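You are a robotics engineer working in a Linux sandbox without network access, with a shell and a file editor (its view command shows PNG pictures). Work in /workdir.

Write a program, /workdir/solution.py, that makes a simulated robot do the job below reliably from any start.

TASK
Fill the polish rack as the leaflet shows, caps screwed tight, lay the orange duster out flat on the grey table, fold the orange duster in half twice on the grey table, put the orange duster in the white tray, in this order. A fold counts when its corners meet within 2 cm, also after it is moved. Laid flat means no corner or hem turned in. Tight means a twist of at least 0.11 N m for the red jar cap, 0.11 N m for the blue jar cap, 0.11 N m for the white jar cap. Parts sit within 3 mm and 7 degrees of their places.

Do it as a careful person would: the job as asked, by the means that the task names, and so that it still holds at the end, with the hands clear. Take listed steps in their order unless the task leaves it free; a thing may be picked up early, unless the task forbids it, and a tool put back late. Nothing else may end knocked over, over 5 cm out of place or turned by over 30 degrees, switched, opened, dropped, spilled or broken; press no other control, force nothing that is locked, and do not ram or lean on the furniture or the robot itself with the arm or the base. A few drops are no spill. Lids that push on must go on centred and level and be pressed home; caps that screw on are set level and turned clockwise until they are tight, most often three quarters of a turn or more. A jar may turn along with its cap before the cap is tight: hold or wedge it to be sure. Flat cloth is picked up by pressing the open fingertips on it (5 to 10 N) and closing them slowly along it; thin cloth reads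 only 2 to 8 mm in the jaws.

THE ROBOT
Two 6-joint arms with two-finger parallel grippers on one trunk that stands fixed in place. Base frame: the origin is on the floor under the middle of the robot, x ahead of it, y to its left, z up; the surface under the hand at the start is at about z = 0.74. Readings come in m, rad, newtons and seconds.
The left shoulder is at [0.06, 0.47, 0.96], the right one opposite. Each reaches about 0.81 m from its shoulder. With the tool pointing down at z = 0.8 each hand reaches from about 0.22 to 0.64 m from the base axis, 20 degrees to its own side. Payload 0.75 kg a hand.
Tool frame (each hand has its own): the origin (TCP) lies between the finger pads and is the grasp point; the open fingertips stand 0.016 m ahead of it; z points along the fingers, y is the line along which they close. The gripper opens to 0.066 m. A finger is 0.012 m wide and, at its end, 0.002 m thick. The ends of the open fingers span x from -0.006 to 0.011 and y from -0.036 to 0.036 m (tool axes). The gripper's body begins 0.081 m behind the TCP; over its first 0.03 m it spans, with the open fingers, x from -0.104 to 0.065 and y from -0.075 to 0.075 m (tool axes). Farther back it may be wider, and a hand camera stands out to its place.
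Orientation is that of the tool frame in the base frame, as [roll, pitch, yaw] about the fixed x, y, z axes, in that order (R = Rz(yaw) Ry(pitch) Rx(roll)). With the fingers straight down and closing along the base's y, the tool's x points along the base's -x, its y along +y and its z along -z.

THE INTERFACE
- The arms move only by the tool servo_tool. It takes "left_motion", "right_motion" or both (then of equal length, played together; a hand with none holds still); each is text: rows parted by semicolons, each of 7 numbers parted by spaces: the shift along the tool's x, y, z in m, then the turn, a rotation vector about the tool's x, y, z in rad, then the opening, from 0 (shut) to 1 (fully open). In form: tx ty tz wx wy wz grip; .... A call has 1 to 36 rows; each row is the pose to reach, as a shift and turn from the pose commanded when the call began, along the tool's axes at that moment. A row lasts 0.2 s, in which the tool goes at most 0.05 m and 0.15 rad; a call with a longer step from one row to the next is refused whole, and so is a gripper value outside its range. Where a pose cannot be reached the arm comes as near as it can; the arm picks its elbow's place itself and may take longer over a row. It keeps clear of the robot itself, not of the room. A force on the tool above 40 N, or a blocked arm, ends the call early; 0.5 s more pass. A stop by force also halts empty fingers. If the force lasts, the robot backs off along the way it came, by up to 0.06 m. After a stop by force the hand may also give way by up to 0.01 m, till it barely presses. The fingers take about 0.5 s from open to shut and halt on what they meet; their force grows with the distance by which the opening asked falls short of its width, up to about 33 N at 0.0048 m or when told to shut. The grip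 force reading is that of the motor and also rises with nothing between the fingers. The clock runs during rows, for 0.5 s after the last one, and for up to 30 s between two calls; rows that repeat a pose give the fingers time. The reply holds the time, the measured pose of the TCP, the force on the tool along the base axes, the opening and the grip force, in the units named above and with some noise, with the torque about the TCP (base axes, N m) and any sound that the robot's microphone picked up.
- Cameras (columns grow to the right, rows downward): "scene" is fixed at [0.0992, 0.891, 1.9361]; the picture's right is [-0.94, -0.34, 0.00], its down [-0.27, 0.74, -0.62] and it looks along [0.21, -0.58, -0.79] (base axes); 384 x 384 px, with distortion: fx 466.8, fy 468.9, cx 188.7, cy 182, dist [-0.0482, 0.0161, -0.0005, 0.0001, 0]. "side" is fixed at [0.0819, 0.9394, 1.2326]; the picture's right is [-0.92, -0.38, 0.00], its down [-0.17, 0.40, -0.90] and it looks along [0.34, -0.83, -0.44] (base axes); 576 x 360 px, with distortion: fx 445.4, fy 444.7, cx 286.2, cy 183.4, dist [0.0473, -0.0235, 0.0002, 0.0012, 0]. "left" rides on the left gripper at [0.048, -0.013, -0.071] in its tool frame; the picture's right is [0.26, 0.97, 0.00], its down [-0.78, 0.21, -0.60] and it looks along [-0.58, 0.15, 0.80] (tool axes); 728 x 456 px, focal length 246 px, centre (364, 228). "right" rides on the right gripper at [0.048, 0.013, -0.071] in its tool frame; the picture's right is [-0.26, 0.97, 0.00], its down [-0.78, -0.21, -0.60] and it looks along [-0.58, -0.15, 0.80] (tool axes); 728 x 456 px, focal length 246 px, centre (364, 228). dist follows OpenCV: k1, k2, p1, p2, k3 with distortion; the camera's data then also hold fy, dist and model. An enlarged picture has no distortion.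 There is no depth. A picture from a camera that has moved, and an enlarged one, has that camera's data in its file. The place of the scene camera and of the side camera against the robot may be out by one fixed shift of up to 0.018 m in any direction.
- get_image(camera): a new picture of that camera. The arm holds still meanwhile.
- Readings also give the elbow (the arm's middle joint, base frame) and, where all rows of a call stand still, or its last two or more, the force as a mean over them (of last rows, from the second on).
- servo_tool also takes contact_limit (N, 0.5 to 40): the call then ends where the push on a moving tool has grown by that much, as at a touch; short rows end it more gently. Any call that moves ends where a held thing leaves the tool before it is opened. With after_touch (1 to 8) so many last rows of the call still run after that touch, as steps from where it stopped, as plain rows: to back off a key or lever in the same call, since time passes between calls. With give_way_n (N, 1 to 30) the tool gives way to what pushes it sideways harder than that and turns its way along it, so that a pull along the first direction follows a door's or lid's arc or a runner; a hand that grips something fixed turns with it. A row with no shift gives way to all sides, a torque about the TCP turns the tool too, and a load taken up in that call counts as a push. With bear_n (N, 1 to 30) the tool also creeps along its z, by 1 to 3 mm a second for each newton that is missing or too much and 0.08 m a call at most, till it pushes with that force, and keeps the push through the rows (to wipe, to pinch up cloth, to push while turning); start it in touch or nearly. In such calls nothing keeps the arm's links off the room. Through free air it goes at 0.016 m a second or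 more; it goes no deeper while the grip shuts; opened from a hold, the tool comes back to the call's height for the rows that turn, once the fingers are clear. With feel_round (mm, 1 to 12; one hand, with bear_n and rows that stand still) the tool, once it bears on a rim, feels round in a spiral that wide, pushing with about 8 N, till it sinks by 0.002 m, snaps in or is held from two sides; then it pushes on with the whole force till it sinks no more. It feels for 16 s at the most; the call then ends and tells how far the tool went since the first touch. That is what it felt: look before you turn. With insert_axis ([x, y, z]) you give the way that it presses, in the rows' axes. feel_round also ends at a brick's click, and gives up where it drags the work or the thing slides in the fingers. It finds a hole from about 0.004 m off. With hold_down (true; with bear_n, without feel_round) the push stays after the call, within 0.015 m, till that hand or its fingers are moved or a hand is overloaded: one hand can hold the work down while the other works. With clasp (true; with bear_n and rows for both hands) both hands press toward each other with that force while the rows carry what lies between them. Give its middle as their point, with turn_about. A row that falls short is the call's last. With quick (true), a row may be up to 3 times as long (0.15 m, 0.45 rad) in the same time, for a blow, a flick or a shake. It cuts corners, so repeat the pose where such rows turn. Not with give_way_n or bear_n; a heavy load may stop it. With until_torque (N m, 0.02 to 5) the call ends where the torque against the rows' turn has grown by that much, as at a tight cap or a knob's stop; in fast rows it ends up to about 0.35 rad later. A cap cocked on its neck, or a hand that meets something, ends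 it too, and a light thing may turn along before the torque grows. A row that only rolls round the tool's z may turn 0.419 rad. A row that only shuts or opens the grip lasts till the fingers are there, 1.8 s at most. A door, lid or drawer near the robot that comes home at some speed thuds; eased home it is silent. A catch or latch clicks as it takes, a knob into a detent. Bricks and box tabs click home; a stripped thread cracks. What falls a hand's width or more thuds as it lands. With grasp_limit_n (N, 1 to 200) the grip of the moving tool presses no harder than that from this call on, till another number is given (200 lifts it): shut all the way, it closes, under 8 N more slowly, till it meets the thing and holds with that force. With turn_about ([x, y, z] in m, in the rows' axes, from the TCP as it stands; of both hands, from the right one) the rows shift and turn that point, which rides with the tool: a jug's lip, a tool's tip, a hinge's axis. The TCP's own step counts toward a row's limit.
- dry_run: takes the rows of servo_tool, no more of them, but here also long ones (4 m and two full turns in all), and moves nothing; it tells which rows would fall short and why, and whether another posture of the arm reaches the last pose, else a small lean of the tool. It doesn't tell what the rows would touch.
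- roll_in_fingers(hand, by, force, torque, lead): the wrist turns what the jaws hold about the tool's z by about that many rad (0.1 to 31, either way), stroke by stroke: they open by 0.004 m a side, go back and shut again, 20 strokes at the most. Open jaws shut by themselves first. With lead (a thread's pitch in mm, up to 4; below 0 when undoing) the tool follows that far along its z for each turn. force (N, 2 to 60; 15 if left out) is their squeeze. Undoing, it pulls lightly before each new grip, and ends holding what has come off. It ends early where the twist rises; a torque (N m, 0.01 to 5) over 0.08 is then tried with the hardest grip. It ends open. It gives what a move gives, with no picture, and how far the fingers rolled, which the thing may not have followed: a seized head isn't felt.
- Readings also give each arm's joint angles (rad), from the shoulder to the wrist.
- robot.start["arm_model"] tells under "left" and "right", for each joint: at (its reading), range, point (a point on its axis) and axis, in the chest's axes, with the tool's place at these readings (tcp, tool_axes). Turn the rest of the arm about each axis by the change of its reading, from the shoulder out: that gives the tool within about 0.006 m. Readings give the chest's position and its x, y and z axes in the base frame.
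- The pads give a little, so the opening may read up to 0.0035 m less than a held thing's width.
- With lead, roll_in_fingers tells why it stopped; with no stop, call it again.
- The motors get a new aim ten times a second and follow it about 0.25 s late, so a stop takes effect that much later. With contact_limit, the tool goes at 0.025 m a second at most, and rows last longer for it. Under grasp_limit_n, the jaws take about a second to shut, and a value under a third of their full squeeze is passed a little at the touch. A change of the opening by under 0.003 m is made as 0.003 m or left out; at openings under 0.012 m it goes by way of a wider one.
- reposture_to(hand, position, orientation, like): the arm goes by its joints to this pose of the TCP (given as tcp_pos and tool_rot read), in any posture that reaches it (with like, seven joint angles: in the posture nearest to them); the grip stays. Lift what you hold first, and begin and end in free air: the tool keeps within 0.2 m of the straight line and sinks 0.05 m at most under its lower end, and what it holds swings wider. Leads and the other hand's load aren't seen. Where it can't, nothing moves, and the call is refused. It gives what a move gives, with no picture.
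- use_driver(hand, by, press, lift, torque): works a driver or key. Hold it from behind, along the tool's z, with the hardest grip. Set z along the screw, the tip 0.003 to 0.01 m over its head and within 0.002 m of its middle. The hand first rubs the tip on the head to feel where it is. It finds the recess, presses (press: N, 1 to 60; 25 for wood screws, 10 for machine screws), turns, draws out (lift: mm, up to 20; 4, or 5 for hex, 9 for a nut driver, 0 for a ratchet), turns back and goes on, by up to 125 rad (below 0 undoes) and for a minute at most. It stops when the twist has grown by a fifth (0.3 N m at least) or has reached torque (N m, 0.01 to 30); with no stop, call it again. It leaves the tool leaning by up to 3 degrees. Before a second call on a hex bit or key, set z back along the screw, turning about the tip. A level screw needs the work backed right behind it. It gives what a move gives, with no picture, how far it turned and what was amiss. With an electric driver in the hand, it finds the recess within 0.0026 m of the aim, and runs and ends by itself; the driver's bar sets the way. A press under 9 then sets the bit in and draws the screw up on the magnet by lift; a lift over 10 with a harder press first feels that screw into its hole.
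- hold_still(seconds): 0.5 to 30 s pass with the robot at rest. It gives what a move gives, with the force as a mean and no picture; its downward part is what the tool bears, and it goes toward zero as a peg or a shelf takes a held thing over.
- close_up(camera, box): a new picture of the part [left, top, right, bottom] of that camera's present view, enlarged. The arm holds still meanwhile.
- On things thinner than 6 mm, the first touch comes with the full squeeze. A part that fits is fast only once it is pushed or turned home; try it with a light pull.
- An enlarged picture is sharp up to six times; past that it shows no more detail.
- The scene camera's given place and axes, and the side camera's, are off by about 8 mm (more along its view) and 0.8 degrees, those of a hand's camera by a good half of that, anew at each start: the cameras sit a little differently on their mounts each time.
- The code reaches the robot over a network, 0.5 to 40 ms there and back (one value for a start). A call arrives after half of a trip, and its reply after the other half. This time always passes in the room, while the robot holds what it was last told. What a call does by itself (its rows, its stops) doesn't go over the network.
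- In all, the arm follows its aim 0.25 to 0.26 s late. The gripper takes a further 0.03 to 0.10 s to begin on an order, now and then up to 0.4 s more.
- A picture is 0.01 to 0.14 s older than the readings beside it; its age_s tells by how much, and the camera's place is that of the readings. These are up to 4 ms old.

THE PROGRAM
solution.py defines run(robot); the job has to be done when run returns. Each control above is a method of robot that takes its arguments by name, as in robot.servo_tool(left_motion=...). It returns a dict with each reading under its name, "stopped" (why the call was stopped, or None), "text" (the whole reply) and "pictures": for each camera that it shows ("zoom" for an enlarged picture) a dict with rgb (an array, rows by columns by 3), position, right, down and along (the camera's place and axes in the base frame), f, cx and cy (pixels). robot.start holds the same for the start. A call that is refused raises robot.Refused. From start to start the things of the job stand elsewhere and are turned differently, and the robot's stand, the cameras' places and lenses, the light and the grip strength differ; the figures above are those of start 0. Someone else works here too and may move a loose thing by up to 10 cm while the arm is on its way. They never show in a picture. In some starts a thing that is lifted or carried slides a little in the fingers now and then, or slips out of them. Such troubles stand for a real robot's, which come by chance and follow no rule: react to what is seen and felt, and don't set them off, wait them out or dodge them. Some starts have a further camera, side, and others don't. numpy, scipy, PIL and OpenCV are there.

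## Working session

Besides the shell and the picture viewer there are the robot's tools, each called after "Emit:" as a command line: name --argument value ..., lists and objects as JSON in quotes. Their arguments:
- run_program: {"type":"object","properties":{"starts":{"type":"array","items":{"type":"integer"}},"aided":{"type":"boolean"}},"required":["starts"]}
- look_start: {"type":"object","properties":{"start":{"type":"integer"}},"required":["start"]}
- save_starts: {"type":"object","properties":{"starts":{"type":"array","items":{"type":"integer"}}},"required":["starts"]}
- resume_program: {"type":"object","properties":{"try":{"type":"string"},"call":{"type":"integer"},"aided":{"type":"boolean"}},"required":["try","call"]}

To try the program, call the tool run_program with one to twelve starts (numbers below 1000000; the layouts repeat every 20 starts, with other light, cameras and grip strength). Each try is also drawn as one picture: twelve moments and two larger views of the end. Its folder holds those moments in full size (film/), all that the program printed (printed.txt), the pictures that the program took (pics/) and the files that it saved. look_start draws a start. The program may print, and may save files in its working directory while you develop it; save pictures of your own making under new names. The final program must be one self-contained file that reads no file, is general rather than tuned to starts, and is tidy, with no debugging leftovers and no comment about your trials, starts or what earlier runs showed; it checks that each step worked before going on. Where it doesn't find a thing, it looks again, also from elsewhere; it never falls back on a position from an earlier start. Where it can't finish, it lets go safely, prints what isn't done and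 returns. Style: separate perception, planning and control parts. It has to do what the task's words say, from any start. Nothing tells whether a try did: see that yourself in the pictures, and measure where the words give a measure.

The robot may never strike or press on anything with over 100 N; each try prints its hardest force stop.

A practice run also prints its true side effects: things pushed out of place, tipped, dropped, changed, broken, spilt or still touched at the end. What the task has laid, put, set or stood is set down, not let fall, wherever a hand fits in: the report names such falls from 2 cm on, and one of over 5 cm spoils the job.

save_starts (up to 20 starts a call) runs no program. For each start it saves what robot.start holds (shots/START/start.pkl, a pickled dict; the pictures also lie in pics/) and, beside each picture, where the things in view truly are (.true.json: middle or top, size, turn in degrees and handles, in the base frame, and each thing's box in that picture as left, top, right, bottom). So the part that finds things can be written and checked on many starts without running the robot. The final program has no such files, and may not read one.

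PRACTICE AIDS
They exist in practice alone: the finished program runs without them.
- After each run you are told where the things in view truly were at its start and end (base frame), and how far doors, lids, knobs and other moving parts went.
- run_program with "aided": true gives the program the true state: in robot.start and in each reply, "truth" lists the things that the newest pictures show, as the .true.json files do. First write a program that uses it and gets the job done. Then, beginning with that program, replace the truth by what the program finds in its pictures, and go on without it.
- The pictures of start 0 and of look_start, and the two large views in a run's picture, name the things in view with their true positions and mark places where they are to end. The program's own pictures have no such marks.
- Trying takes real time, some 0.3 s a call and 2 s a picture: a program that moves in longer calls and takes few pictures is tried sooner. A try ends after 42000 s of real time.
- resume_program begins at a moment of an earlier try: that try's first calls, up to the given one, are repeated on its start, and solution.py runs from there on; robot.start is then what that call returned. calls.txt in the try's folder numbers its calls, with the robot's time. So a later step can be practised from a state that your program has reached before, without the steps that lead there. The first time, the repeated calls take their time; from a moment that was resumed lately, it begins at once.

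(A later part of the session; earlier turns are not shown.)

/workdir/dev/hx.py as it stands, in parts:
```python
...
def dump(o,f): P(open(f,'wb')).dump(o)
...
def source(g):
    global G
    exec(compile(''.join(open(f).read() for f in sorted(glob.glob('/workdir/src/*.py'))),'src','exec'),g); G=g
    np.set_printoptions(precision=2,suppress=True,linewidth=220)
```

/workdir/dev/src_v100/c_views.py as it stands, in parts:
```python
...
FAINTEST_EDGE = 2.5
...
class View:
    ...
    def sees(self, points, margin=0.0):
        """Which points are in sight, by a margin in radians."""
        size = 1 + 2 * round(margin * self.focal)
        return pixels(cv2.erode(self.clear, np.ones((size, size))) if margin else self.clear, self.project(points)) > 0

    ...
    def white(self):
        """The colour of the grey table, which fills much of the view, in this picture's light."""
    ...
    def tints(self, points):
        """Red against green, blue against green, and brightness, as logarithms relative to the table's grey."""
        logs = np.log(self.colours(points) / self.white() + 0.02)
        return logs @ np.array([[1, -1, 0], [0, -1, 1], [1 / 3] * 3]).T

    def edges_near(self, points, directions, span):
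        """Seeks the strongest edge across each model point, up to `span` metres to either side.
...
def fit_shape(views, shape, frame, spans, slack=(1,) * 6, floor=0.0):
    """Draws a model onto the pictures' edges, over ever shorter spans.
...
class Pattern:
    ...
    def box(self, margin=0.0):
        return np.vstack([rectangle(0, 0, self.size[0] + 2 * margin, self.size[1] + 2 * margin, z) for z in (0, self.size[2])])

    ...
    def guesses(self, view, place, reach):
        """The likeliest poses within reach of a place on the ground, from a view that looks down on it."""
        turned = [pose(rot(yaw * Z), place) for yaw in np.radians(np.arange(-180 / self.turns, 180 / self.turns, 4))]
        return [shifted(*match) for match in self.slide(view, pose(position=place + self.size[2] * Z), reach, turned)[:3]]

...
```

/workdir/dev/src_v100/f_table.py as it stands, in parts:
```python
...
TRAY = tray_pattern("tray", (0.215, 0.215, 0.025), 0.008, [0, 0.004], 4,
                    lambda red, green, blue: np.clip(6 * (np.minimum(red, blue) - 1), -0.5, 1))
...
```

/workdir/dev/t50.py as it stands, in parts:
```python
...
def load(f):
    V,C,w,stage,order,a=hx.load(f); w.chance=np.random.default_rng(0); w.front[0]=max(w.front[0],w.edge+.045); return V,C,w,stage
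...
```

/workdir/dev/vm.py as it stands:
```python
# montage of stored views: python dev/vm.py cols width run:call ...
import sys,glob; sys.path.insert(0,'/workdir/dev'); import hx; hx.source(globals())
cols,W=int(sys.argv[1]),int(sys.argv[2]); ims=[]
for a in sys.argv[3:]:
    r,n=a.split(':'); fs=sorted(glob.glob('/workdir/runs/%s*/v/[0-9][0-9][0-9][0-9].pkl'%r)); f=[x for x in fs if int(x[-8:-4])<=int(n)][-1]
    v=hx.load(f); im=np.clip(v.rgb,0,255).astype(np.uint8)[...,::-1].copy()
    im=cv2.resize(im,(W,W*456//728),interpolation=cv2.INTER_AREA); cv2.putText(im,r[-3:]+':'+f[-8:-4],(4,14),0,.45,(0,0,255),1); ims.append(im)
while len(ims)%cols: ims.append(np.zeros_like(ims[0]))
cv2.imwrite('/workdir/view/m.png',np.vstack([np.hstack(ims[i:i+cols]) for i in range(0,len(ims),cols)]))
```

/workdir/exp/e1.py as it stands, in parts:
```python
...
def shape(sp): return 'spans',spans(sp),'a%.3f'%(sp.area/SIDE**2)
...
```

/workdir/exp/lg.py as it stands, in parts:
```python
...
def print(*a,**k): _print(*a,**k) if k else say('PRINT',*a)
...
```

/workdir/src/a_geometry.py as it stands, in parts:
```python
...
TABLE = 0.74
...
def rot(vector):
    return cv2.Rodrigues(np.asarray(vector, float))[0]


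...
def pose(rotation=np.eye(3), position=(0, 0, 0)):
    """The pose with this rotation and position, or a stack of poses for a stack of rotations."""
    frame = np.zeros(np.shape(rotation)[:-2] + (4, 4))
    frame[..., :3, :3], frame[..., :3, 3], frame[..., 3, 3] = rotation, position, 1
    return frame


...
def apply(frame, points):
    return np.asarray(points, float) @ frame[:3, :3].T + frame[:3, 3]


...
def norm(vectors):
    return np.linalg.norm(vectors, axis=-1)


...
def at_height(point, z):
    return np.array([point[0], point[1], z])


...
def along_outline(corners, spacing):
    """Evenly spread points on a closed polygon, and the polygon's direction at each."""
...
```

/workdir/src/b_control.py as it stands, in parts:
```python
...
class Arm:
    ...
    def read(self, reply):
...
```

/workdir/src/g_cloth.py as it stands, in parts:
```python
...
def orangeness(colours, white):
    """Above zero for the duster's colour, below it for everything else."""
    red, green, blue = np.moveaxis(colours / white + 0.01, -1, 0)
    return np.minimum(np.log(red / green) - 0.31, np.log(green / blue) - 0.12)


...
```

```bash
cd /workdir && cat src/c_views.py
```

```text
# ======================================================================================
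# Perception: pictures and edges
# ======================================================================================

PICTURE = np.array([728, 456])
FOCAL = 246.0
FAINTEST_EDGE = 2.5
# Cross-sections of a finger, from its tip back: tool z, half width, thickness.
FINGER = np.array([[17, 6.5, 3], [-22, 12, 24], [-30, 13, 35], [-40, 14, 42], [-56, 16, 42]]) / 1000


def camera_pose(picture):
    axes = np.column_stack([picture["right"], picture["down"], picture["along"]])
    return pose(Rotation.from_matrix(axes).as_matrix(), picture["position"])


def zoom_box(camera, points, margin):
    """The part of a hand camera's view that holds the points, with a margin round them."""
    local = apply(inv(camera), np.atleast_2d(points))
    depth = np.maximum(local[:, 2:], 0.02)
    where, spread = FOCAL * local[:, :2] / depth, FOCAL * margin * norm(local)[:, None] / depth ** 2
    low, high = (where - spread).min(axis=0), (where + spread).max(axis=0)
    half = np.clip(np.max((high - low) / PICTURE), 1 / 6, 1) * PICTURE / 2
    middle = np.clip((PICTURE + low + high) / 2, half, PICTURE - half)
    return [int(round(value)) for value in (*(middle - half), *(middle + half))]


def pixels(image, where):
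    """Interpolates an image at an array of (column, row) places."""
    flat = (where.reshape(-1, 2) - 0.5).astype(np.float32)
    count = len(flat)
    grid = np.resize(flat, (-(-count // 1024), 1024, 2))
    values = cv2.remap(image, grid, None, cv2.INTER_LINEAR, borderMode=cv2.BORDER_CONSTANT)
    return values.reshape(-1, *image.shape[2:])[:count].reshape(*where.shape[:-1], *image.shape[2:])


def pinhole(camera, points, focal=FOCAL, centre=PICTURE / 2):
    local = apply(inv(camera), points)
    return local[..., :2] / np.maximum(local[..., 2:], 1e-3) * focal + centre


def clear_of_fingers(mount, opening, focal=FOCAL, centre=PICTURE / 2):
    """A mask of the pixels that the fingers leave clear."""
    clear = np.zeros(PICTURE[::-1], np.uint8)
    clear[2:-2, 2:-2] = 1
    for side in (-1, 1):
        sections = [[[x, side * (opening / 2 + y), z] for x in (-half, half) for y in (-0.0007, thick)]
                    for z, half, thick in FINGER]
        sections.append([[x, side * (opening / 2 + y), -0.06] for x in (0.02, 0.03) for y in (0, 0.05)])
        for a, b in zip(sections, sections[1:]):
            corners = np.clip(pinhole(mount, a + b, focal, centre), -2e4, 2e4)
            cv2.fillConvexPoly(clear, cv2.convexHull(corners.astype(np.int32)), 0)
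    return clear


def line_field(colours, blur):
    """How clearly each pixel lies on an edge, as a vector at twice the angle of the edge's normal."""
    shades = np.log(cv2.GaussianBlur(colours, (0, 0), blur / 2) + 0.08).astype(np.float32)
    slopes = (cv2.Sobel(shades, -1, 1, 0) + 1j * cv2.Sobel(shades, -1, 0, 1)) * blur
    lines = (slopes ** 2).mean(axis=2) / ((np.abs(slopes) ** 2).mean(axis=2) + 0.3)
    return cv2.GaussianBlur(np.dstack([lines.real, lines.imag]).astype(np.float32), (0, 0), blur)


def line_vectors(tangents):
    """What line_field holds at edges that run in these directions."""
    angles = 2 * bearing(tangents.T) + np.pi
    return np.column_stack([np.cos(angles), np.sin(angles)])


class View:
    """A hand camera's picture, with the camera's calibrated pose and the parts that the fingers leave clear."""

    def __init__(self, picture, arm):
        self.rgb = cv2.GaussianBlur(picture["rgb"].astype(np.float32), (0, 0), 0.8)
        self.focal, self.centre = picture["f"], np.array([picture["cx"], picture["cy"]])
        self.joints, self.opening = arm.joints, arm.opening
        self.aim = inv(arm.reported @ arm.mount) @ camera_pose(picture)
        self.locate(arm)

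    def locate(self, arm):
        self.tool = arm.true_tool(self.joints, arm.errors)
        self.camera = self.tool @ arm.true_mount(arm.errors) @ self.aim
        self.clear = clear_of_fingers(inv(self.tool) @ self.camera, self.opening, self.focal, self.centre)

    @property
    def eye(self):
        return self.camera[:3, 3]

    def project(self, points, camera=None):
        return pinhole(self.camera if camera is None else camera, points, self.focal, self.centre)

    def on_plane(self, where, z):
        flat = (np.asarray(where, float) - self.centre) / self.focal
        rays = np.concatenate([flat, np.ones_like(flat[..., :1])], axis=-1) @ self.camera[:3, :3].T
        return self.eye + rays * (z - self.eye[2]) / np.minimum(rays[..., 2:], -1e-3)

    def hide(self, points):
        """Marks what lies behind a thing as out of sight."""
        cv2.fillConvexPoly(self.clear, cv2.convexHull(np.clip(self.project(points), -2e4, 2e4).astype(np.int32)), 0)

    def sees(self, points, margin=0.0):
        """Which points are in sight, by a margin in radians."""
        size = 1 + 2 * round(margin * self.focal)
        return pixels(cv2.erode(self.clear, np.ones((size, size))) if margin else self.clear, self.project(points)) > 0

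    def colours(self, points):
        return pixels(self.rgb, self.project(points))

    def white(self):
        """The colour of the grey table, which fills much of the view, in this picture's light."""
        colours = self.rgb[::4, ::4][self.clear[::4, ::4] > 0]
        greys = colours[np.ptp(colours, axis=1) < 0.3 * colours.max(axis=1)]
        if len(greys) < 50:
            return np.full(3, 160.0)
        light = greys.sum(axis=1)
        return np.median(greys[light > 0.75 * np.percentile(light, 90)], axis=0)

    def tints(self, points):
        """Red against green, blue against green, and brightness, as logarithms relative to the table's grey."""
        logs = np.log(self.colours(points) / self.white() + 0.02)
        return logs @ np.array([[1, -1, 0], [0, -1, 1], [1 / 3] * 3]).T

    def edges_near(self, points, directions, span):
        """Seeks the strongest edge across each model point, up to `span` metres to either side.

        Returns the places found, the normals there and the edges' strengths (zero where hidden).
        """
        where = self.project(points)
        tangents = unit(self.project(points + 1e-4 * directions) - where)
        normals = np.column_stack([-tangents[:, 1], tangents[:, 0]])
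        width = max(1.5, span * self.focal / norm(points.mean(axis=0) - self.eye))
        steps = np.arange(-width - 1, width + 1.01, 0.5)
        lines = where[:, None] + steps[:, None] * normals[:, None]
        profile = sum(pixels(self.rgb, lines + k * tangents[:, None]) for k in (-1.5, 0, 1.5)) / 3
        slope = norm(profile[:, 2:] - profile[:, :-2]) * (pixels(self.clear, lines)[:, 1:-1] > 0)
        best = np.argmax(slope[:, 1:-1] * (1 - 0.3 * (steps[2:-2] / width) ** 2), axis=1) + 1
        before, peak, after = (slope[np.arange(len(best)), best + k] for k in (-1, 0, 1))
        offset = steps[best + 1] + 0.5 * np.clip((before - after) / np.minimum(2 * (before + after - 2 * peak), -1e-6), -1, 1)
        summit = (peak >= np.maximum(before, after)) & (np.minimum(before, after) > 0)
        return where + offset[:, None] * normals, normals, peak * summit


@dataclass
class Shape:
    """A rigid thing's model: convex solids, which show their outlines, and closed lines on its upper side."""
    solids: list
    lines: list
    spacing: float = 0.002

    def edges(self, eye):
        """Points and directions along the edges that show from this place in the model's frame."""
        turn, found = turning(Z, -eye), []

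        def flat(points):
            rays = (points - eye) @ turn
            return (rays[:, :2] / rays[:, 2:]).astype(np.float32)

        hulls = [solid[cv2.convexHull(flat(solid), returnPoints=False).ravel()] for solid in self.solids]
        outlines = [(hull, hulls[:k] + hulls[k + 1:]) for k, hull in enumerate(hulls)]
        outlines += [(line, [hull for hull in hulls if hull[:, 2].max() > line[0, 2] + 0.005]) for line in self.lines]
        for outline, covers in outlines:
            points, directions = along_outline(outline, self.spacing)
            for cover in map(flat, covers):
                free = [cv2.pointPolygonTest(cover, point, False) < 0 for point in flat(points).tolist()]
                points, directions = points[free], directions[free]
            found.append((points, directions))
        return [np.vstack(lists) for lists in zip(*found)]


@dataclass
class Fit:
    """A model's pose, with the share of its edges that is in view and the share of these that the pictures bear out."""
    frame: np.ndarray
    visible: float = 0.0
    matched: float = 0.0

    @property
    def merit(self):
        return self.matched * min(self.visible, 0.7)


def fit_shape(views, shape, frame, spans, slack=(1,) * 6, floor=0.0):
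    """Draws a model onto the pictures' edges, over ever shorter spans.

    `slack` tells how far it is likely to shift and turn about its own axes. What lies below `floor` is hidden.
    """
    start = frame
    for span in spans:
        samples, total, visible = [], 0, 0
        for view in views:
            points, directions = shape.edges(apply(inv(frame), view.eye))
            exposed = apply(frame, points)[:, 2] > floor
            points, directions = points[exposed], directions[exposed]
            seen = view.sees(apply(frame, points)) if len(points) else np.zeros(0, bool)
            total, visible = total + len(points), visible + seen.sum()
            if seen.any():
                places, normals, strength = view.edges_near(apply(frame, points), directions @ frame[:3, :3].T, span)
                good = strength > FAINTEST_EDGE
                samples.append((view, points[good], places[good], normals[good], norm(frame[:3, 3] - view.eye) / view.focal))
        if sum(len(sample[1]) for sample in samples) < 20:
            return Fit(frame)

        def misses(twist):
            moved = frame @ nudge(twist)
            stray = inv(start) @ moved
            gaps = [((view.project(apply(moved, points)) - places) * normals).sum(axis=1) * size
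                    for view, points, places, normals, size in samples]
            return np.r_[np.concatenate(gaps), 0.002 * np.r_[stray[:3, 3], cv2.Rodrigues(stray[:3, :3])[0].ravel()] / slack]

        def loss(squares):
            values = np.array([np.log1p(squares), 1 / (1 + squares), -1 / (1 + squares) ** 2])
            values[:, -6:] = [squares[-6:], np.ones(6), np.zeros(6)]
            return values

        fit = least_squares(misses, np.zeros(6), loss=loss, f_scale=span / 5, x_scale=[0.01] * 3 + [0.2] * 3, max_nfev=12)
        frame = frame @ nudge(fit.x)
    sizes = np.concatenate([np.full(len(sample[1]), sample[4]) for sample in samples])
    return Fit(frame, visible / total, np.sum(np.abs(fit.fun[:-6]) < np.maximum(0.0006, 0.7 * sizes)) / visible)


class Chart:
    """A grid on a level plane, onto which pictures are laid as if seen from above."""

    def __init__(self, low, high, z, cell):
        self.low, self.z, self.cell = np.array(low[:2], float), z, cell
        xs, ys = (np.arange(a, b, cell) for a, b in zip(low[:2], high[:2]))
        self.points = np.stack([*np.meshgrid(xs, ys), np.full((len(ys), len(xs)), z)], axis=-1)

    def place(self, cells):
        flat = self.low + np.asarray(cells, float) * self.cell
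        return np.concatenate([flat, np.full_like(flat[..., :1], self.z)], axis=-1)

    def cells(self, points):
        return (np.asarray(points)[..., :2] - self.low) / self.cell


@dataclass(eq=False)
class Pattern:
    """A low, boxy thing as it looks from above: its lines, six marks, its symmetry and how much a colour is like its own."""
    name: str
    size: tuple
    shape: Shape
    marks: np.ndarray
    turns: int
    likeness: object

    def box(self, margin=0.0):
        return np.vstack([rectangle(0, 0, self.size[0] + 2 * margin, self.size[1] + 2 * margin, z) for z in (0, self.size[2])])

    def slide(self, view, screen, reach, guesses):
        """Slides each guessed pose over the picture, as both appear on the plane `screen`.

        Returns (guess, shift) pairs, first those that best meet the picture's lines on ground of the right colour.
        """
        chart = Chart([-reach - 0.18] * 2, [reach + 0.18] * 2, 0, 0.002)
        seen = view.sees(apply(screen, chart.points))
        colours = view.colours(apply(screen, chart.points)) / view.white() + 0.03
        lines = line_field(colours, 1.2) * cv2.erode(seen.astype(np.uint8), np.ones((7, 7)))[..., None]
        layers = np.dstack([lines, self.likeness(*np.moveaxis(colours, -1, 0)) * seen]).astype(np.float32)
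        eye, (edges, directions), found = apply(inv(screen), view.eye), self.shape.edges(Z), []
        for guess in guesses:
            def cells(points):
                rays = apply(inv(screen) @ guess, points) - eye
                return np.clip((eye - rays * eye[2] / rays[:, 2:])[:, :2] / chart.cell + 90.5, 0, 180)

            stencil = np.zeros((181, 181, 3), np.float32)
            for margin, weight in ((0.02, -0.04), (0.0, 0.02)):
                cv2.fillConvexPoly(stencil, cv2.convexHull(cells(self.box(margin)).astype(np.int32)), (0, 0, weight))
            columns, rows = cells(edges).astype(int).T
            stencil[rows, columns, :2] = line_vectors(cells(edges + 1e-3 * directions) - cells(edges))
            _, score, _, where = cv2.minMaxLoc(cv2.matchTemplate(layers, stencil, cv2.TM_CCORR))
            found.append((score, guess, screen[:3, :3] @ chart.place(np.add(where, 90))))
        return [match[1:] for match in sorted(found, key=lambda match: -match[0])]

    def guesses(self, view, place, reach):
        """The likeliest poses within reach of a place on the ground, from a view that looks down on it."""
        turned = [pose(rot(yaw * Z), place) for yaw in np.radians(np.arange(-180 / self.turns, 180 / self.turns, 4))]
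        return [shifted(*match) for match in self.slide(view, pose(position=place + self.size[2] * Z), reach, turned)[:3]]

    def spot(self, view, frame):
        """The pose as this view alone gives it, or None; the camera may look some degrees astray."""
        def about_eye(turn):
            return pose(turn, view.eye - turn @ view.eye)

        centre = apply(frame, self.size[2] * Z)
        sight = centre - view.eye
        guesses = [about_eye(rot(roll * unit(sight))) @ shifted(frame, farther * sight)
                   for roll in np.radians([-8, -4, 0, 4, 8]) for farther in (-0.06, 0, 0.06)]
        fits = [fit_shape([view], self.shape, about_eye(turning(sight, sight + shift)) @ guess, (0.006, 0.004, 0.003, 0.002, 0.0015))
                for guess, shift in self.slide(view, pose(turning(Z, -sight), centre), 0.1, guesses)[:4]]
        best = max(fits, key=lambda fit: fit.merit)
        return best.frame if best.visible > 0.45 and best.matched > 0.5 and best.frame[2, 2] > 0.97 else None
```

```bash
cd /workdir && cat dev/harness.py dev/hx.py; python dev/vm.py 4 400 111_start540:887 111_start540:889 111_start550:684 111_start550:688 111_start547:436 111_start547:440 111_start547:444 111_start556:801 111_start554:835 111_start557:1422 111_start545:1016 111_start548:633
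```

```text
import sys,time,os; sys.path.insert(0,'/workdir/dev')
import hx; hx.G=globals()
np.set_printoptions(precision=1,suppress=True,linewidth=220)
class D: n=0; clock=0; truth={}; t0=time.time(); f=open('out.txt','w'); reply=None; verbose=False; nv=0
def say(*a): print('[%d %.0fs/%.0f]'%(D.n,D.clock,time.time()-D.t0),*a,file=D.f,flush=True)
def mm(x): return np.round(np.asarray(x)*1000,1)
def dg(x): return np.round(np.degrees(x),1)
def diff(A,B): return '%s %s'%(mm(A[:3,3]-B[:3,3]),dg(rotvec(A[:3,:3]@B[:3,:3].T)))
_call=Body.call
def call(s,control,**kw):
    D.n+=1; r=_call(s,control,**kw); D.clock=r.get('clock',D.clock)
    if 'left_tcp_pos' in r: D.reply=r
    for t in r.get('truth') or []: D.truth[t['name']]=t
    short=[k for k in r if 'short' in k]
    if r.get('stopped') or short or D.verbose: say('  call',control,{k:v for k,v in kw.items() if 'motion' not in k},r.get('stopped'),[(k,r[k]) for k in short])
    return r
Body.call=call
_play=Body.play
def play(s,routes,*a,**k):
    before={arm:(arm.joints.copy(),arm.lag.copy(),D.n) for arm in routes}; r=_play(s,routes,*a,**k)
    with open('moves.txt','a') as f:
        for arm,route in routes.items():
            if not r and not k.get('pressing') and D.n==before[arm][2]+1: print(int(arm.sense),*np.round(np.r_[before[arm][0],before[arm][1],route[-1],arm.joints,arm.lag,k.get('rest',0),len(route)],5),file=f)
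    return r
Body.play=play
_look=Body.look
os.makedirs('v',exist_ok=True)
def look(s,*a,**k):
    v=_look(s,*a,**k); v.n=D.n; hx.dump(v,'v/%04d.pkl'%D.n); return v
Body.look=look
def snap(body,cam='scene',at=None,rad=.25):
    """dev picture from a fixed camera"""
    p=D.cams.get(cam) or D.cams['scene']; cam=cam if cam in D.cams else 'scene'
    if at is None: r=body.call('get_image',camera=cam); im=r['pictures'][cam]['rgb']
    else:
        d=np.array(at)-p['position']; z=d@p['along']; c=np.array([p['f']*(d@p['right'])/z+p['cx'],p['f']*(d@p['down'])/z+p['cy']]); q=p['f']*rad/z; H,W=p['rgb'].shape[:2]
        try: r=body.call('close_up',camera=cam,box=[int(x) for x in (max(0,c[0]-q),max(0,c[1]-q*H/W),min(W,c[0]+q),min(H,c[1]+q*H/W))]); im=r['pictures']['zoom']['rgb']
        except Setback: return
    cv2.imwrite('v/%04d.png'%D.n,im[...,::-1])
def checkpoint(name,obj):
    hx.dump((obj,D.n,D.truth,D.cams),'ck_%s.pkl'%name); say('checkpoint',name,'at call',D.n)
def begin(robot):
    D.cams={k:v for k,v in robot.start['pictures'].items() if k in('scene','side')}
    for t in robot.start.get('truth') or []: D.truth[t['name']]=t
def restore(robot,run,name):
    obj,D.n,D.truth,D.cams=hx.load('/workdir/runs/%s*/ck_%s.pkl'%(run,name)); obj.body.robot=robot
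    for a in obj.body.arms: a.friction=getattr(a,'friction',FRICTION); a.reversals=getattr(a,'reversals',np.zeros(6))
    return obj
def watch(name,show,owner=None):
    f=getattr(owner,name) if owner else globals()[name]
    def g(*a,**k):
        try: r=f(*a,**k)
        except Setback as e: say(name,'Setback',e); raise
        say(name,show(r,*a,**k)); return r
    if owner: setattr(owner,name,g)
    else: globals()[name]=g
def cloth_truth():
    d=D.truth.get('orange duster',{}); return (mm(d.get('own_corners',0)).astype(int).tolist(),'top',d.get('top_z'),'open',d.get('lies_open'))
def chart_png(views,sp=None,lo=(.22,-.3),hi=(.75,.35),z=TABLE+.004,marks=()):
    ch=Chart(lo,hi,z,.001); im=np.zeros(ch.points.shape,np.float32)
    for v in views[::-1]: s=v.sees(ch.points); im[s]=(v.colours(ch.points)/v.white()*170)[s]
    im=np.clip(im,0,255).astype(np.uint8)
    if sp is not None: cv2.polylines(im,[ch.cells(sp.outline).astype(np.int32)],True,(0,255,0))
    for c in D.truth.get('orange duster',{}).get('own_corners',[]): cv2.circle(im,tuple(int(x) for x in ch.cells(c)),3,(0,0,255),-1)
    for c in marks: cv2.circle(im,tuple(int(x) for x in ch.cells(c)),4,(255,0,255),-1)
    cv2.imwrite('v/%04dc.png'%D.n,im.transpose(1,0,2)[::-1,::-1,::-1])
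job=run
def run(robot):
    import traceback
    try: main(robot)
    except BaseException as e: say('EXC',repr(e)[:300],[(f.name,f.lineno) for f in traceback.extract_tb(e.__traceback__) if f.name not in('g','run','call','play')][-5:])
def part_truth(name):
    return [t for k,t in D.truth.items() if k.split()[0]==name.split()[0] and ('jar' in k or 'block' in k)][0]
def seat_error(p):
    t=part_truth(p.name); r=D.truth['beech polish rack']; c=apply(inv(rack_pose(*r['centre'][:2],np.radians(r['yaw']+90))),t['centre'])
    return mm(c-[POCKET_X,POCKETS[p.pocket],RACK_FLOOR+p.form.size[2]/2]),t['yaw']-r['yaw'],t['tilt'],{k:v for k,v in t.items() if k not in('name','box','centre','size','yaw','tilt','foot_top_z')},r['centre'][:2],r['yaw']
# pickling of objects whose classes live in the concatenated source
import pickle,glob,io,numpy as np
G={}
def _get(k): return G[k]
def rebind(w):
    for p,q in zip(w.parts,G['leaflet_parts']()): p.form=q.form
    return w
def _new(name): c=G[name]; return c.__new__(c)
class P(pickle.Pickler):
    def reducer_override(s,o):
        c=type(o)
        for k in ('JAR','CAP','BLOCK','RACK','DISH','TRAY'):
            if o is G.get(k): return _get,(k,)
        if G.get(c.__name__) is c and c.__module__==G['__name__']:
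            d={k:v for k,v in o.__dict__.items() if k!='robot'}
            if c.__name__=='View': d['rgb']=d['rgb'].astype(np.float16)
            return _new,(c.__name__,),d,None,None,_set
        return NotImplemented
def _set(o,d):
    if 'rgb' in d: d['rgb']=d['rgb'].astype(np.float32)
    o.__dict__.update(d)
def dump(o,f): P(open(f,'wb')).dump(o)
def load(f): return pickle.load(open(glob.glob(f)[0],'rb'))
def source(g):
    global G
    exec(compile(''.join(open(f).read() for f in sorted(glob.glob('/workdir/src/*.py'))),'src','exec'),g); G=g
    np.set_printoptions(precision=2,suppress=True,linewidth=220)
```

View /workdir/view/m.png

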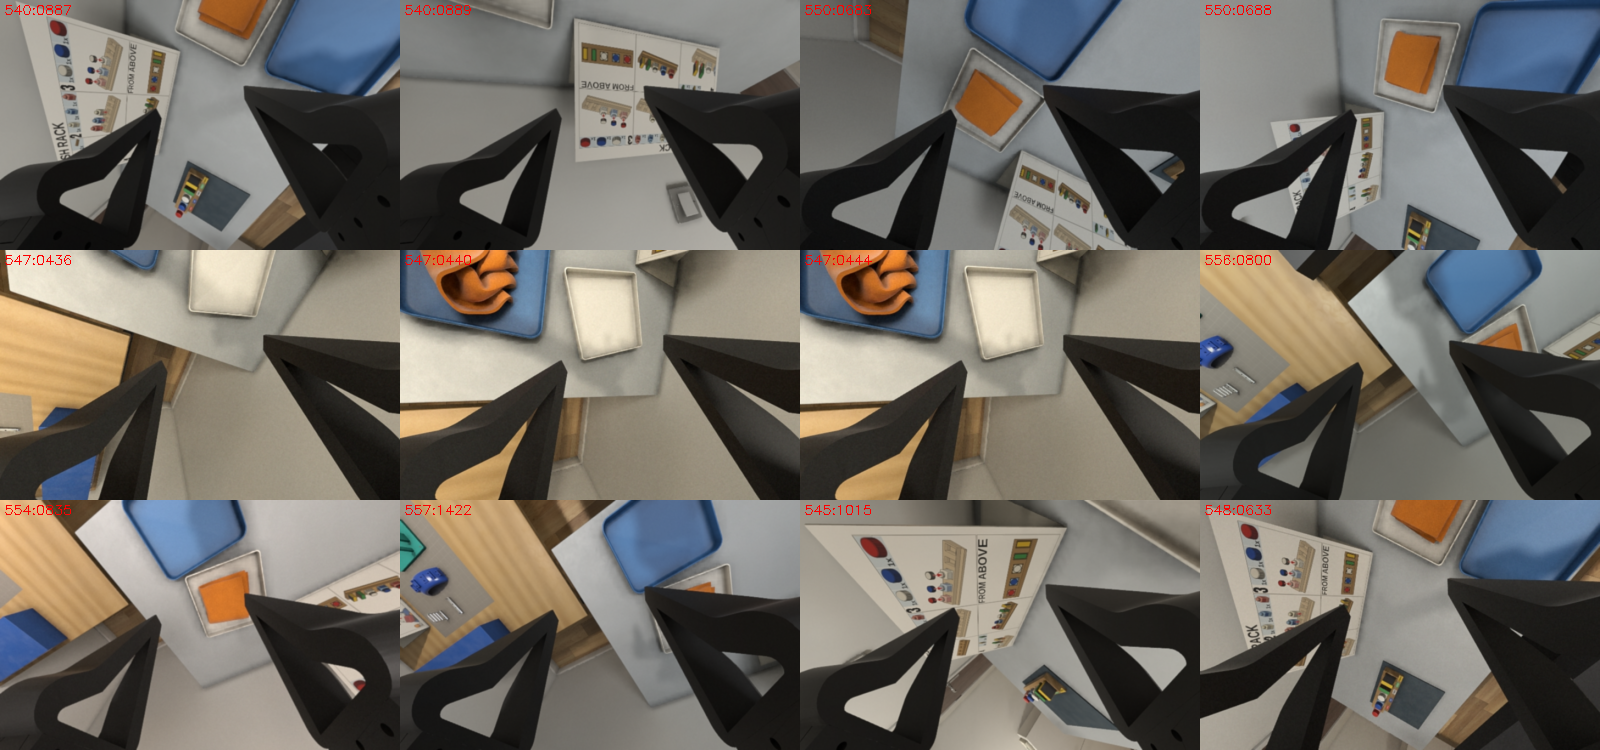

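```bash
cd /workdir && cat > dev/t53.py <<'E'
# tray finder dataset: views of the right hand in which the tray (position from checkpoints) is in sight
import sys,glob,re,os,pickle; sys.path.insert(0,'/workdir/dev'); import hx; hx.source(globals())
out=[]
for d in sorted(glob.glob('/workdir/runs/111_*')):
    log=open(d+'/out.txt').read()
    cks=sorted((int(re.search(r'(\d+)\.pkl',f).group(1)),f) for f in glob.glob(d+'/ck_staged*.pkl'))
    views=sorted(int(f[-8:-4]) for f in glob.glob(d+'/v/[0-9][0-9][0-9][0-9].pkl'))
    for n,f in cks:
        w=hx.load(f)[0]; T=w.bench.tray
        if T[0,3]>.75: continue
        k=[v for v in views if v>n+5][:2]
        for v in k: out.append((d[-3:],v,T,'full'))
    for f in glob.glob(d+'/ck_sp*.pkl'):
        pass
    f=sorted((int(re.search(r'(\d+)\.pkl',f).group(1)),f) for f in glob.glob(d+'/ck_sp*.pkl'))
    if f:
        w=hx.load(f[0][1])[0]; T=w.homes[1]
        for v in [v for v in views if v<f[0][0]][-8:]:
            V=hx.load(d+'/v/%04d.pkl'%v)
            if V.sees(apply(T,TRAY.box())).mean()>.8 and norm(V.eye-T[:3,3])<.45: out.append((d[-3:],v,T,'empty'))
T=pose(rot(np.radians(19)*Z),[.708,-.40,TABLE])
for v in (434,436,438,440,442,444): 
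    if os.path.exists('/workdir/runs/111_start547/v/%04d.pkl'%v): out.append(('547',v,T,'e547'))
pickle.dump(out,open('/workdir/dev/tray.pkl','wb')); print(len(out))
E
python dev/t53.py; cat > dev/t54.py <<'E'
import sys,glob,re,os,pickle; sys.path.insert(0,'/workdir/dev'); import hx; hx.source(globals())
for s,v,T,kind in pickle.load(open('/workdir/dev/tray.pkl','rb'))[::int(sys.argv[1])]:
    view=hx.load('/workdir/runs/111_start%s/v/%04d.pkl'%(s,v)); pattern=TRAY; res=[]
    floor = np.vstack([along_outline(pattern.box(-inset)[:4], 0.01)[0] for inset in (0.02, 0.035, 0.05)]) + 0.004 * Z
    for guess in pattern.guesses(view, at_height(T[:3,3], TABLE), .22):
        fit = fit_shape([view], pattern.shape, guess, (0.008, 0.005, 0.003), (0.03, 0.03, 1e-4, 1e-4, 1e-4, 0.2))
        points = apply(fit.frame, floor); colours, white = view.colours(points[view.sees(points)]), view.white()
        colours = colours[orangeness(colours, white) < 0] / white + 0.03
        res.append('%3d v%.2f m%.2f l%.2f'%(1000*norm((fit.frame-T)[:2,3]),fit.visible,fit.matched,np.median(pattern.likeness(*colours.T)) if len(colours) else -9))
    print(s,v,kind,'see%.1f'%view.sees(apply(T,TRAY.box())).mean(),' | '.join(res[:2]))
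E
python dev/t54.py 2
```

```text
80
540 884 full see0.8   2 v0.96 m0.41 l0.35 |   3 v0.95 m0.87 l0.37
540 462 empty see1.0   0 v1.00 m0.75 l1.00 |   2 v1.00 m0.33 l1.00
543 563 full see1.0   1 v1.00 m0.25 l1.00 |   1 v1.00 m0.32 l1.00
543 782 full see1.0   9 v1.00 m0.62 l1.00 |   8 v1.00 m0.39 l1.00
543 987 full see0.8   1 v0.84 m0.69 l-0.45 |   2 v0.84 m0.41 l-0.37
543 1718 full see1.0   7 v1.00 m0.54 l0.79 |   6 v1.00 m0.38 l0.83
543 1891 full see0.8   2 v0.87 m0.58 l-0.01 | 214 v0.86 m0.21 l-0.50
545 605 full see1.0   8 v1.00 m0.42 l0.62 |   7 v1.00 m0.41 l0.61
545 1013 full see0.5   2 v0.48 m0.43 l-0.17 | 294 v1.00 m0.29 l0.51
548 630 full see0.8   2 v0.95 m0.77 l0.28 |   2 v0.95 m0.76 l0.28
548 396 empty see1.0   0 v1.00 m0.70 l1.00 |   0 v1.00 m0.46 l1.00
550 679 full see0.9   2 v0.88 m0.64 l-0.25 |   2 v0.88 m0.65 l-0.25
550 869 full see1.0   5 v1.00 m0.65 l0.51 |   4 v1.00 m0.52 l0.51
550 1214 full see0.8   2 v0.87 m0.60 l0.28 |   1 v0.86 m0.40 l0.30
550 1518 full see0.8   2 v0.86 m0.45 l0.48 |   1 v0.86 m0.43 l0.50
550 1679 full see0.8   2 v0.86 m0.42 l0.38 |   1 v0.86 m0.43 l0.33
552 1083 full see0.8   1 v0.97 m0.43 l-0.02 |   2 v0.98 m0.41 l0.01
552 1401 full see0.8   3 v0.96 m0.47 l0.08 |   2 v0.97 m0.51 l0.12
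552 389 empty see0.9   2 v1.00 m0.41 l1.00 |   2 v1.00 m0.40 l1.00
554 604 full see0.8   5 v0.99 m0.52 l1.00 |   4 v0.99 m0.40 l1.00
554 831 full see1.0   9 v0.91 m0.58 l0.22 |   6 v0.91 m0.43 l0.09
554 1004 full see1.0   3 v0.91 m0.59 l-0.03 |   2 v0.91 m0.42 l-0.08
554 1180 full see0.8   4 v0.95 m0.54 l0.77 |   4 v0.95 m0.45 l0.75
554 1603 full see1.0   3 v0.91 m0.61 l-0.05 |   3 v0.91 m0.60 l-0.05
554 1810 full see1.0   1 v0.91 m0.53 l-0.18 |   3 v0.92 m0.57 l-0.10
554 2027 full see1.0   6 v0.92 m0.51 l-0.12 |   6 v0.92 m0.52 l-0.11
554 396 empty see1.0   1 v1.00 m0.31 l1.00 |   1 v1.00 m0.29 l1.00
556 524 full see0.8   0 v0.89 m0.69 l-0.50 | 209 v0.81 m0.29 l-0.50
556 790 full see0.8   2 v0.90 m0.64 l-0.50 | 221 v0.92 m0.35 l-0.50
557 643 full see1.0   2 v1.00 m0.41 l0.63 |   4 v1.00 m0.40 l0.68
557 818 full see1.0   0 v1.00 m0.43 l0.32 |   0 v1.00 m0.40 l0.32
557 1054 full see1.0   2 v1.00 m0.43 l0.57 |   1 v1.00 m0.39 l0.53
557 1414 full see1.0   0 v1.00 m0.50 l-0.10 |   3 v1.00 m0.31 l-0.24
557 1572 full see1.0   5 v0.90 m0.69 l-0.18 |   3 v0.90 m0.42 l-0.22
557 1748 full see1.0   4 v0.97 m0.72 l1.00 |   4 v0.97 m0.57 l1.00
557 1927 full see1.0   3 v1.00 m0.44 l0.17 |   4 v1.00 m0.43 l0.04
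559 409 empty see1.0   3 v0.81 m0.66 l1.00 |   2 v0.80 m0.36 l1.00
547 434 e547 see1.0  13 v1.00 m0.60 l0.27 |  15 v1.00 m0.37 l0.27
547 438 e547 see0.8  17 v0.85 m0.76 l1.00 |  13 v0.85 m0.59 l1.00
547 442 e547 see0.8  11 v0.83 m0.46 l1.00 |  11 v0.83 m0.41 l1.00
```

```bash
cd /workdir && cat > dev/t54.py <<'E'
import sys,glob,re,os,pickle; sys.path.insert(0,'/workdir/dev'); import hx; hx.source(globals())
R=[]
for s,v,T,kind in pickle.load(open('/workdir/dev/tray.pkl','rb')):
    view=hx.load('/workdir/runs/111_start%s/v/%04d.pkl'%(s,v)); pattern=TRAY
    floor = np.vstack([along_outline(pattern.box(-inset)[:4], 0.005)[0] for inset in (0.02, 0.035, 0.05, .07)]) + 0.004 * Z
    for sh in ([0,0,0],[.1,.33,0],[.25,0,0],[0,-.3,0],[-.2,.25,0]):
      for guess in pattern.guesses(view, at_height(T[:3,3], TABLE)+sh, .22)[:2]:
        fit = fit_shape([view], pattern.shape, guess, (0.008, 0.005, 0.003), (0.03, 0.03, 1e-4, 1e-4, 1e-4, 0.2))
        if fit.visible<=.6: continue
        points = apply(fit.frame, floor); points=points[view.sees(points)]; colours, white = view.colours(points), view.white()
        t=view.tints(points)[orangeness(colours, white) < -.2]
        if len(t)<30: continue
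        plain=np.mean(np.all(np.abs(t-np.median(t,axis=0))<[.1,.1,.3],axis=1))
        p,d=along_outline(apply(fit.frame,pattern.shape.lines[0]+pattern.shape.lines[1])/1,0.004) if 0 else along_outline(apply(fit.frame,(pattern.shape.lines[0]+pattern.shape.lines[1])/2),.004)
        seen=view.sees(p); pl,no,st=view.edges_near(p,d,.004)
        R.append((norm((fit.frame-T)[:2,3])<.03,fit.visible,fit.matched,plain,np.mean(st[seen]>FAINTEST_EDGE),np.mean(st[seen]>6),*np.median(t,axis=0),int(s),v))
R=np.array(R,float); np.save('/workdir/dev/t54.npy',R)
for k in (1,0): print(k,(R[:,0]==k).sum()); print(np.percentile(R[R[:,0]==k,1:9],[0,2,10,50,90,98,100],axis=0))
E
python dev/t54.py
```

```text
1 223
[[ 0.77  0.14  0.81  0.28  0.2   0.01 -0.04 -0.11]
 [ 0.81  0.19  0.84  0.35  0.33  0.01 -0.04 -0.1 ]
 [ 0.86  0.25  0.91  0.45  0.39  0.01 -0.03 -0.01]
 [ 0.96  0.42  0.99  0.79  0.79  0.02 -0.02  0.08]
 [ 1.    0.61  1.    0.9   0.9   0.03 -0.01  0.21]
 [ 1.    0.75  1.    0.94  0.94  0.03 -0.01  0.25]
 [ 1.    0.87  1.    0.96  0.96  0.03 -0.01  0.27]]
0 467
[[ 0.6   0.03  0.48  0.13  0.1  -0.33 -0.07 -1.31]
 [ 0.62  0.09  0.57  0.19  0.16 -0.28 -0.04 -0.41]
 [ 0.68  0.13  0.75  0.26  0.22 -0.02 -0.04 -0.02]
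 [ 0.89  0.2   0.89  0.39  0.34  0.02 -0.02  0.08]
 [ 1.    0.31  1.    0.55  0.5   0.03  0.03  0.19]
 [ 1.    0.4   1.    0.63  0.55  0.03  0.3   0.24]
 [ 1.    0.49  1.    0.77  0.64  0.06  0.33  0.26]]
```

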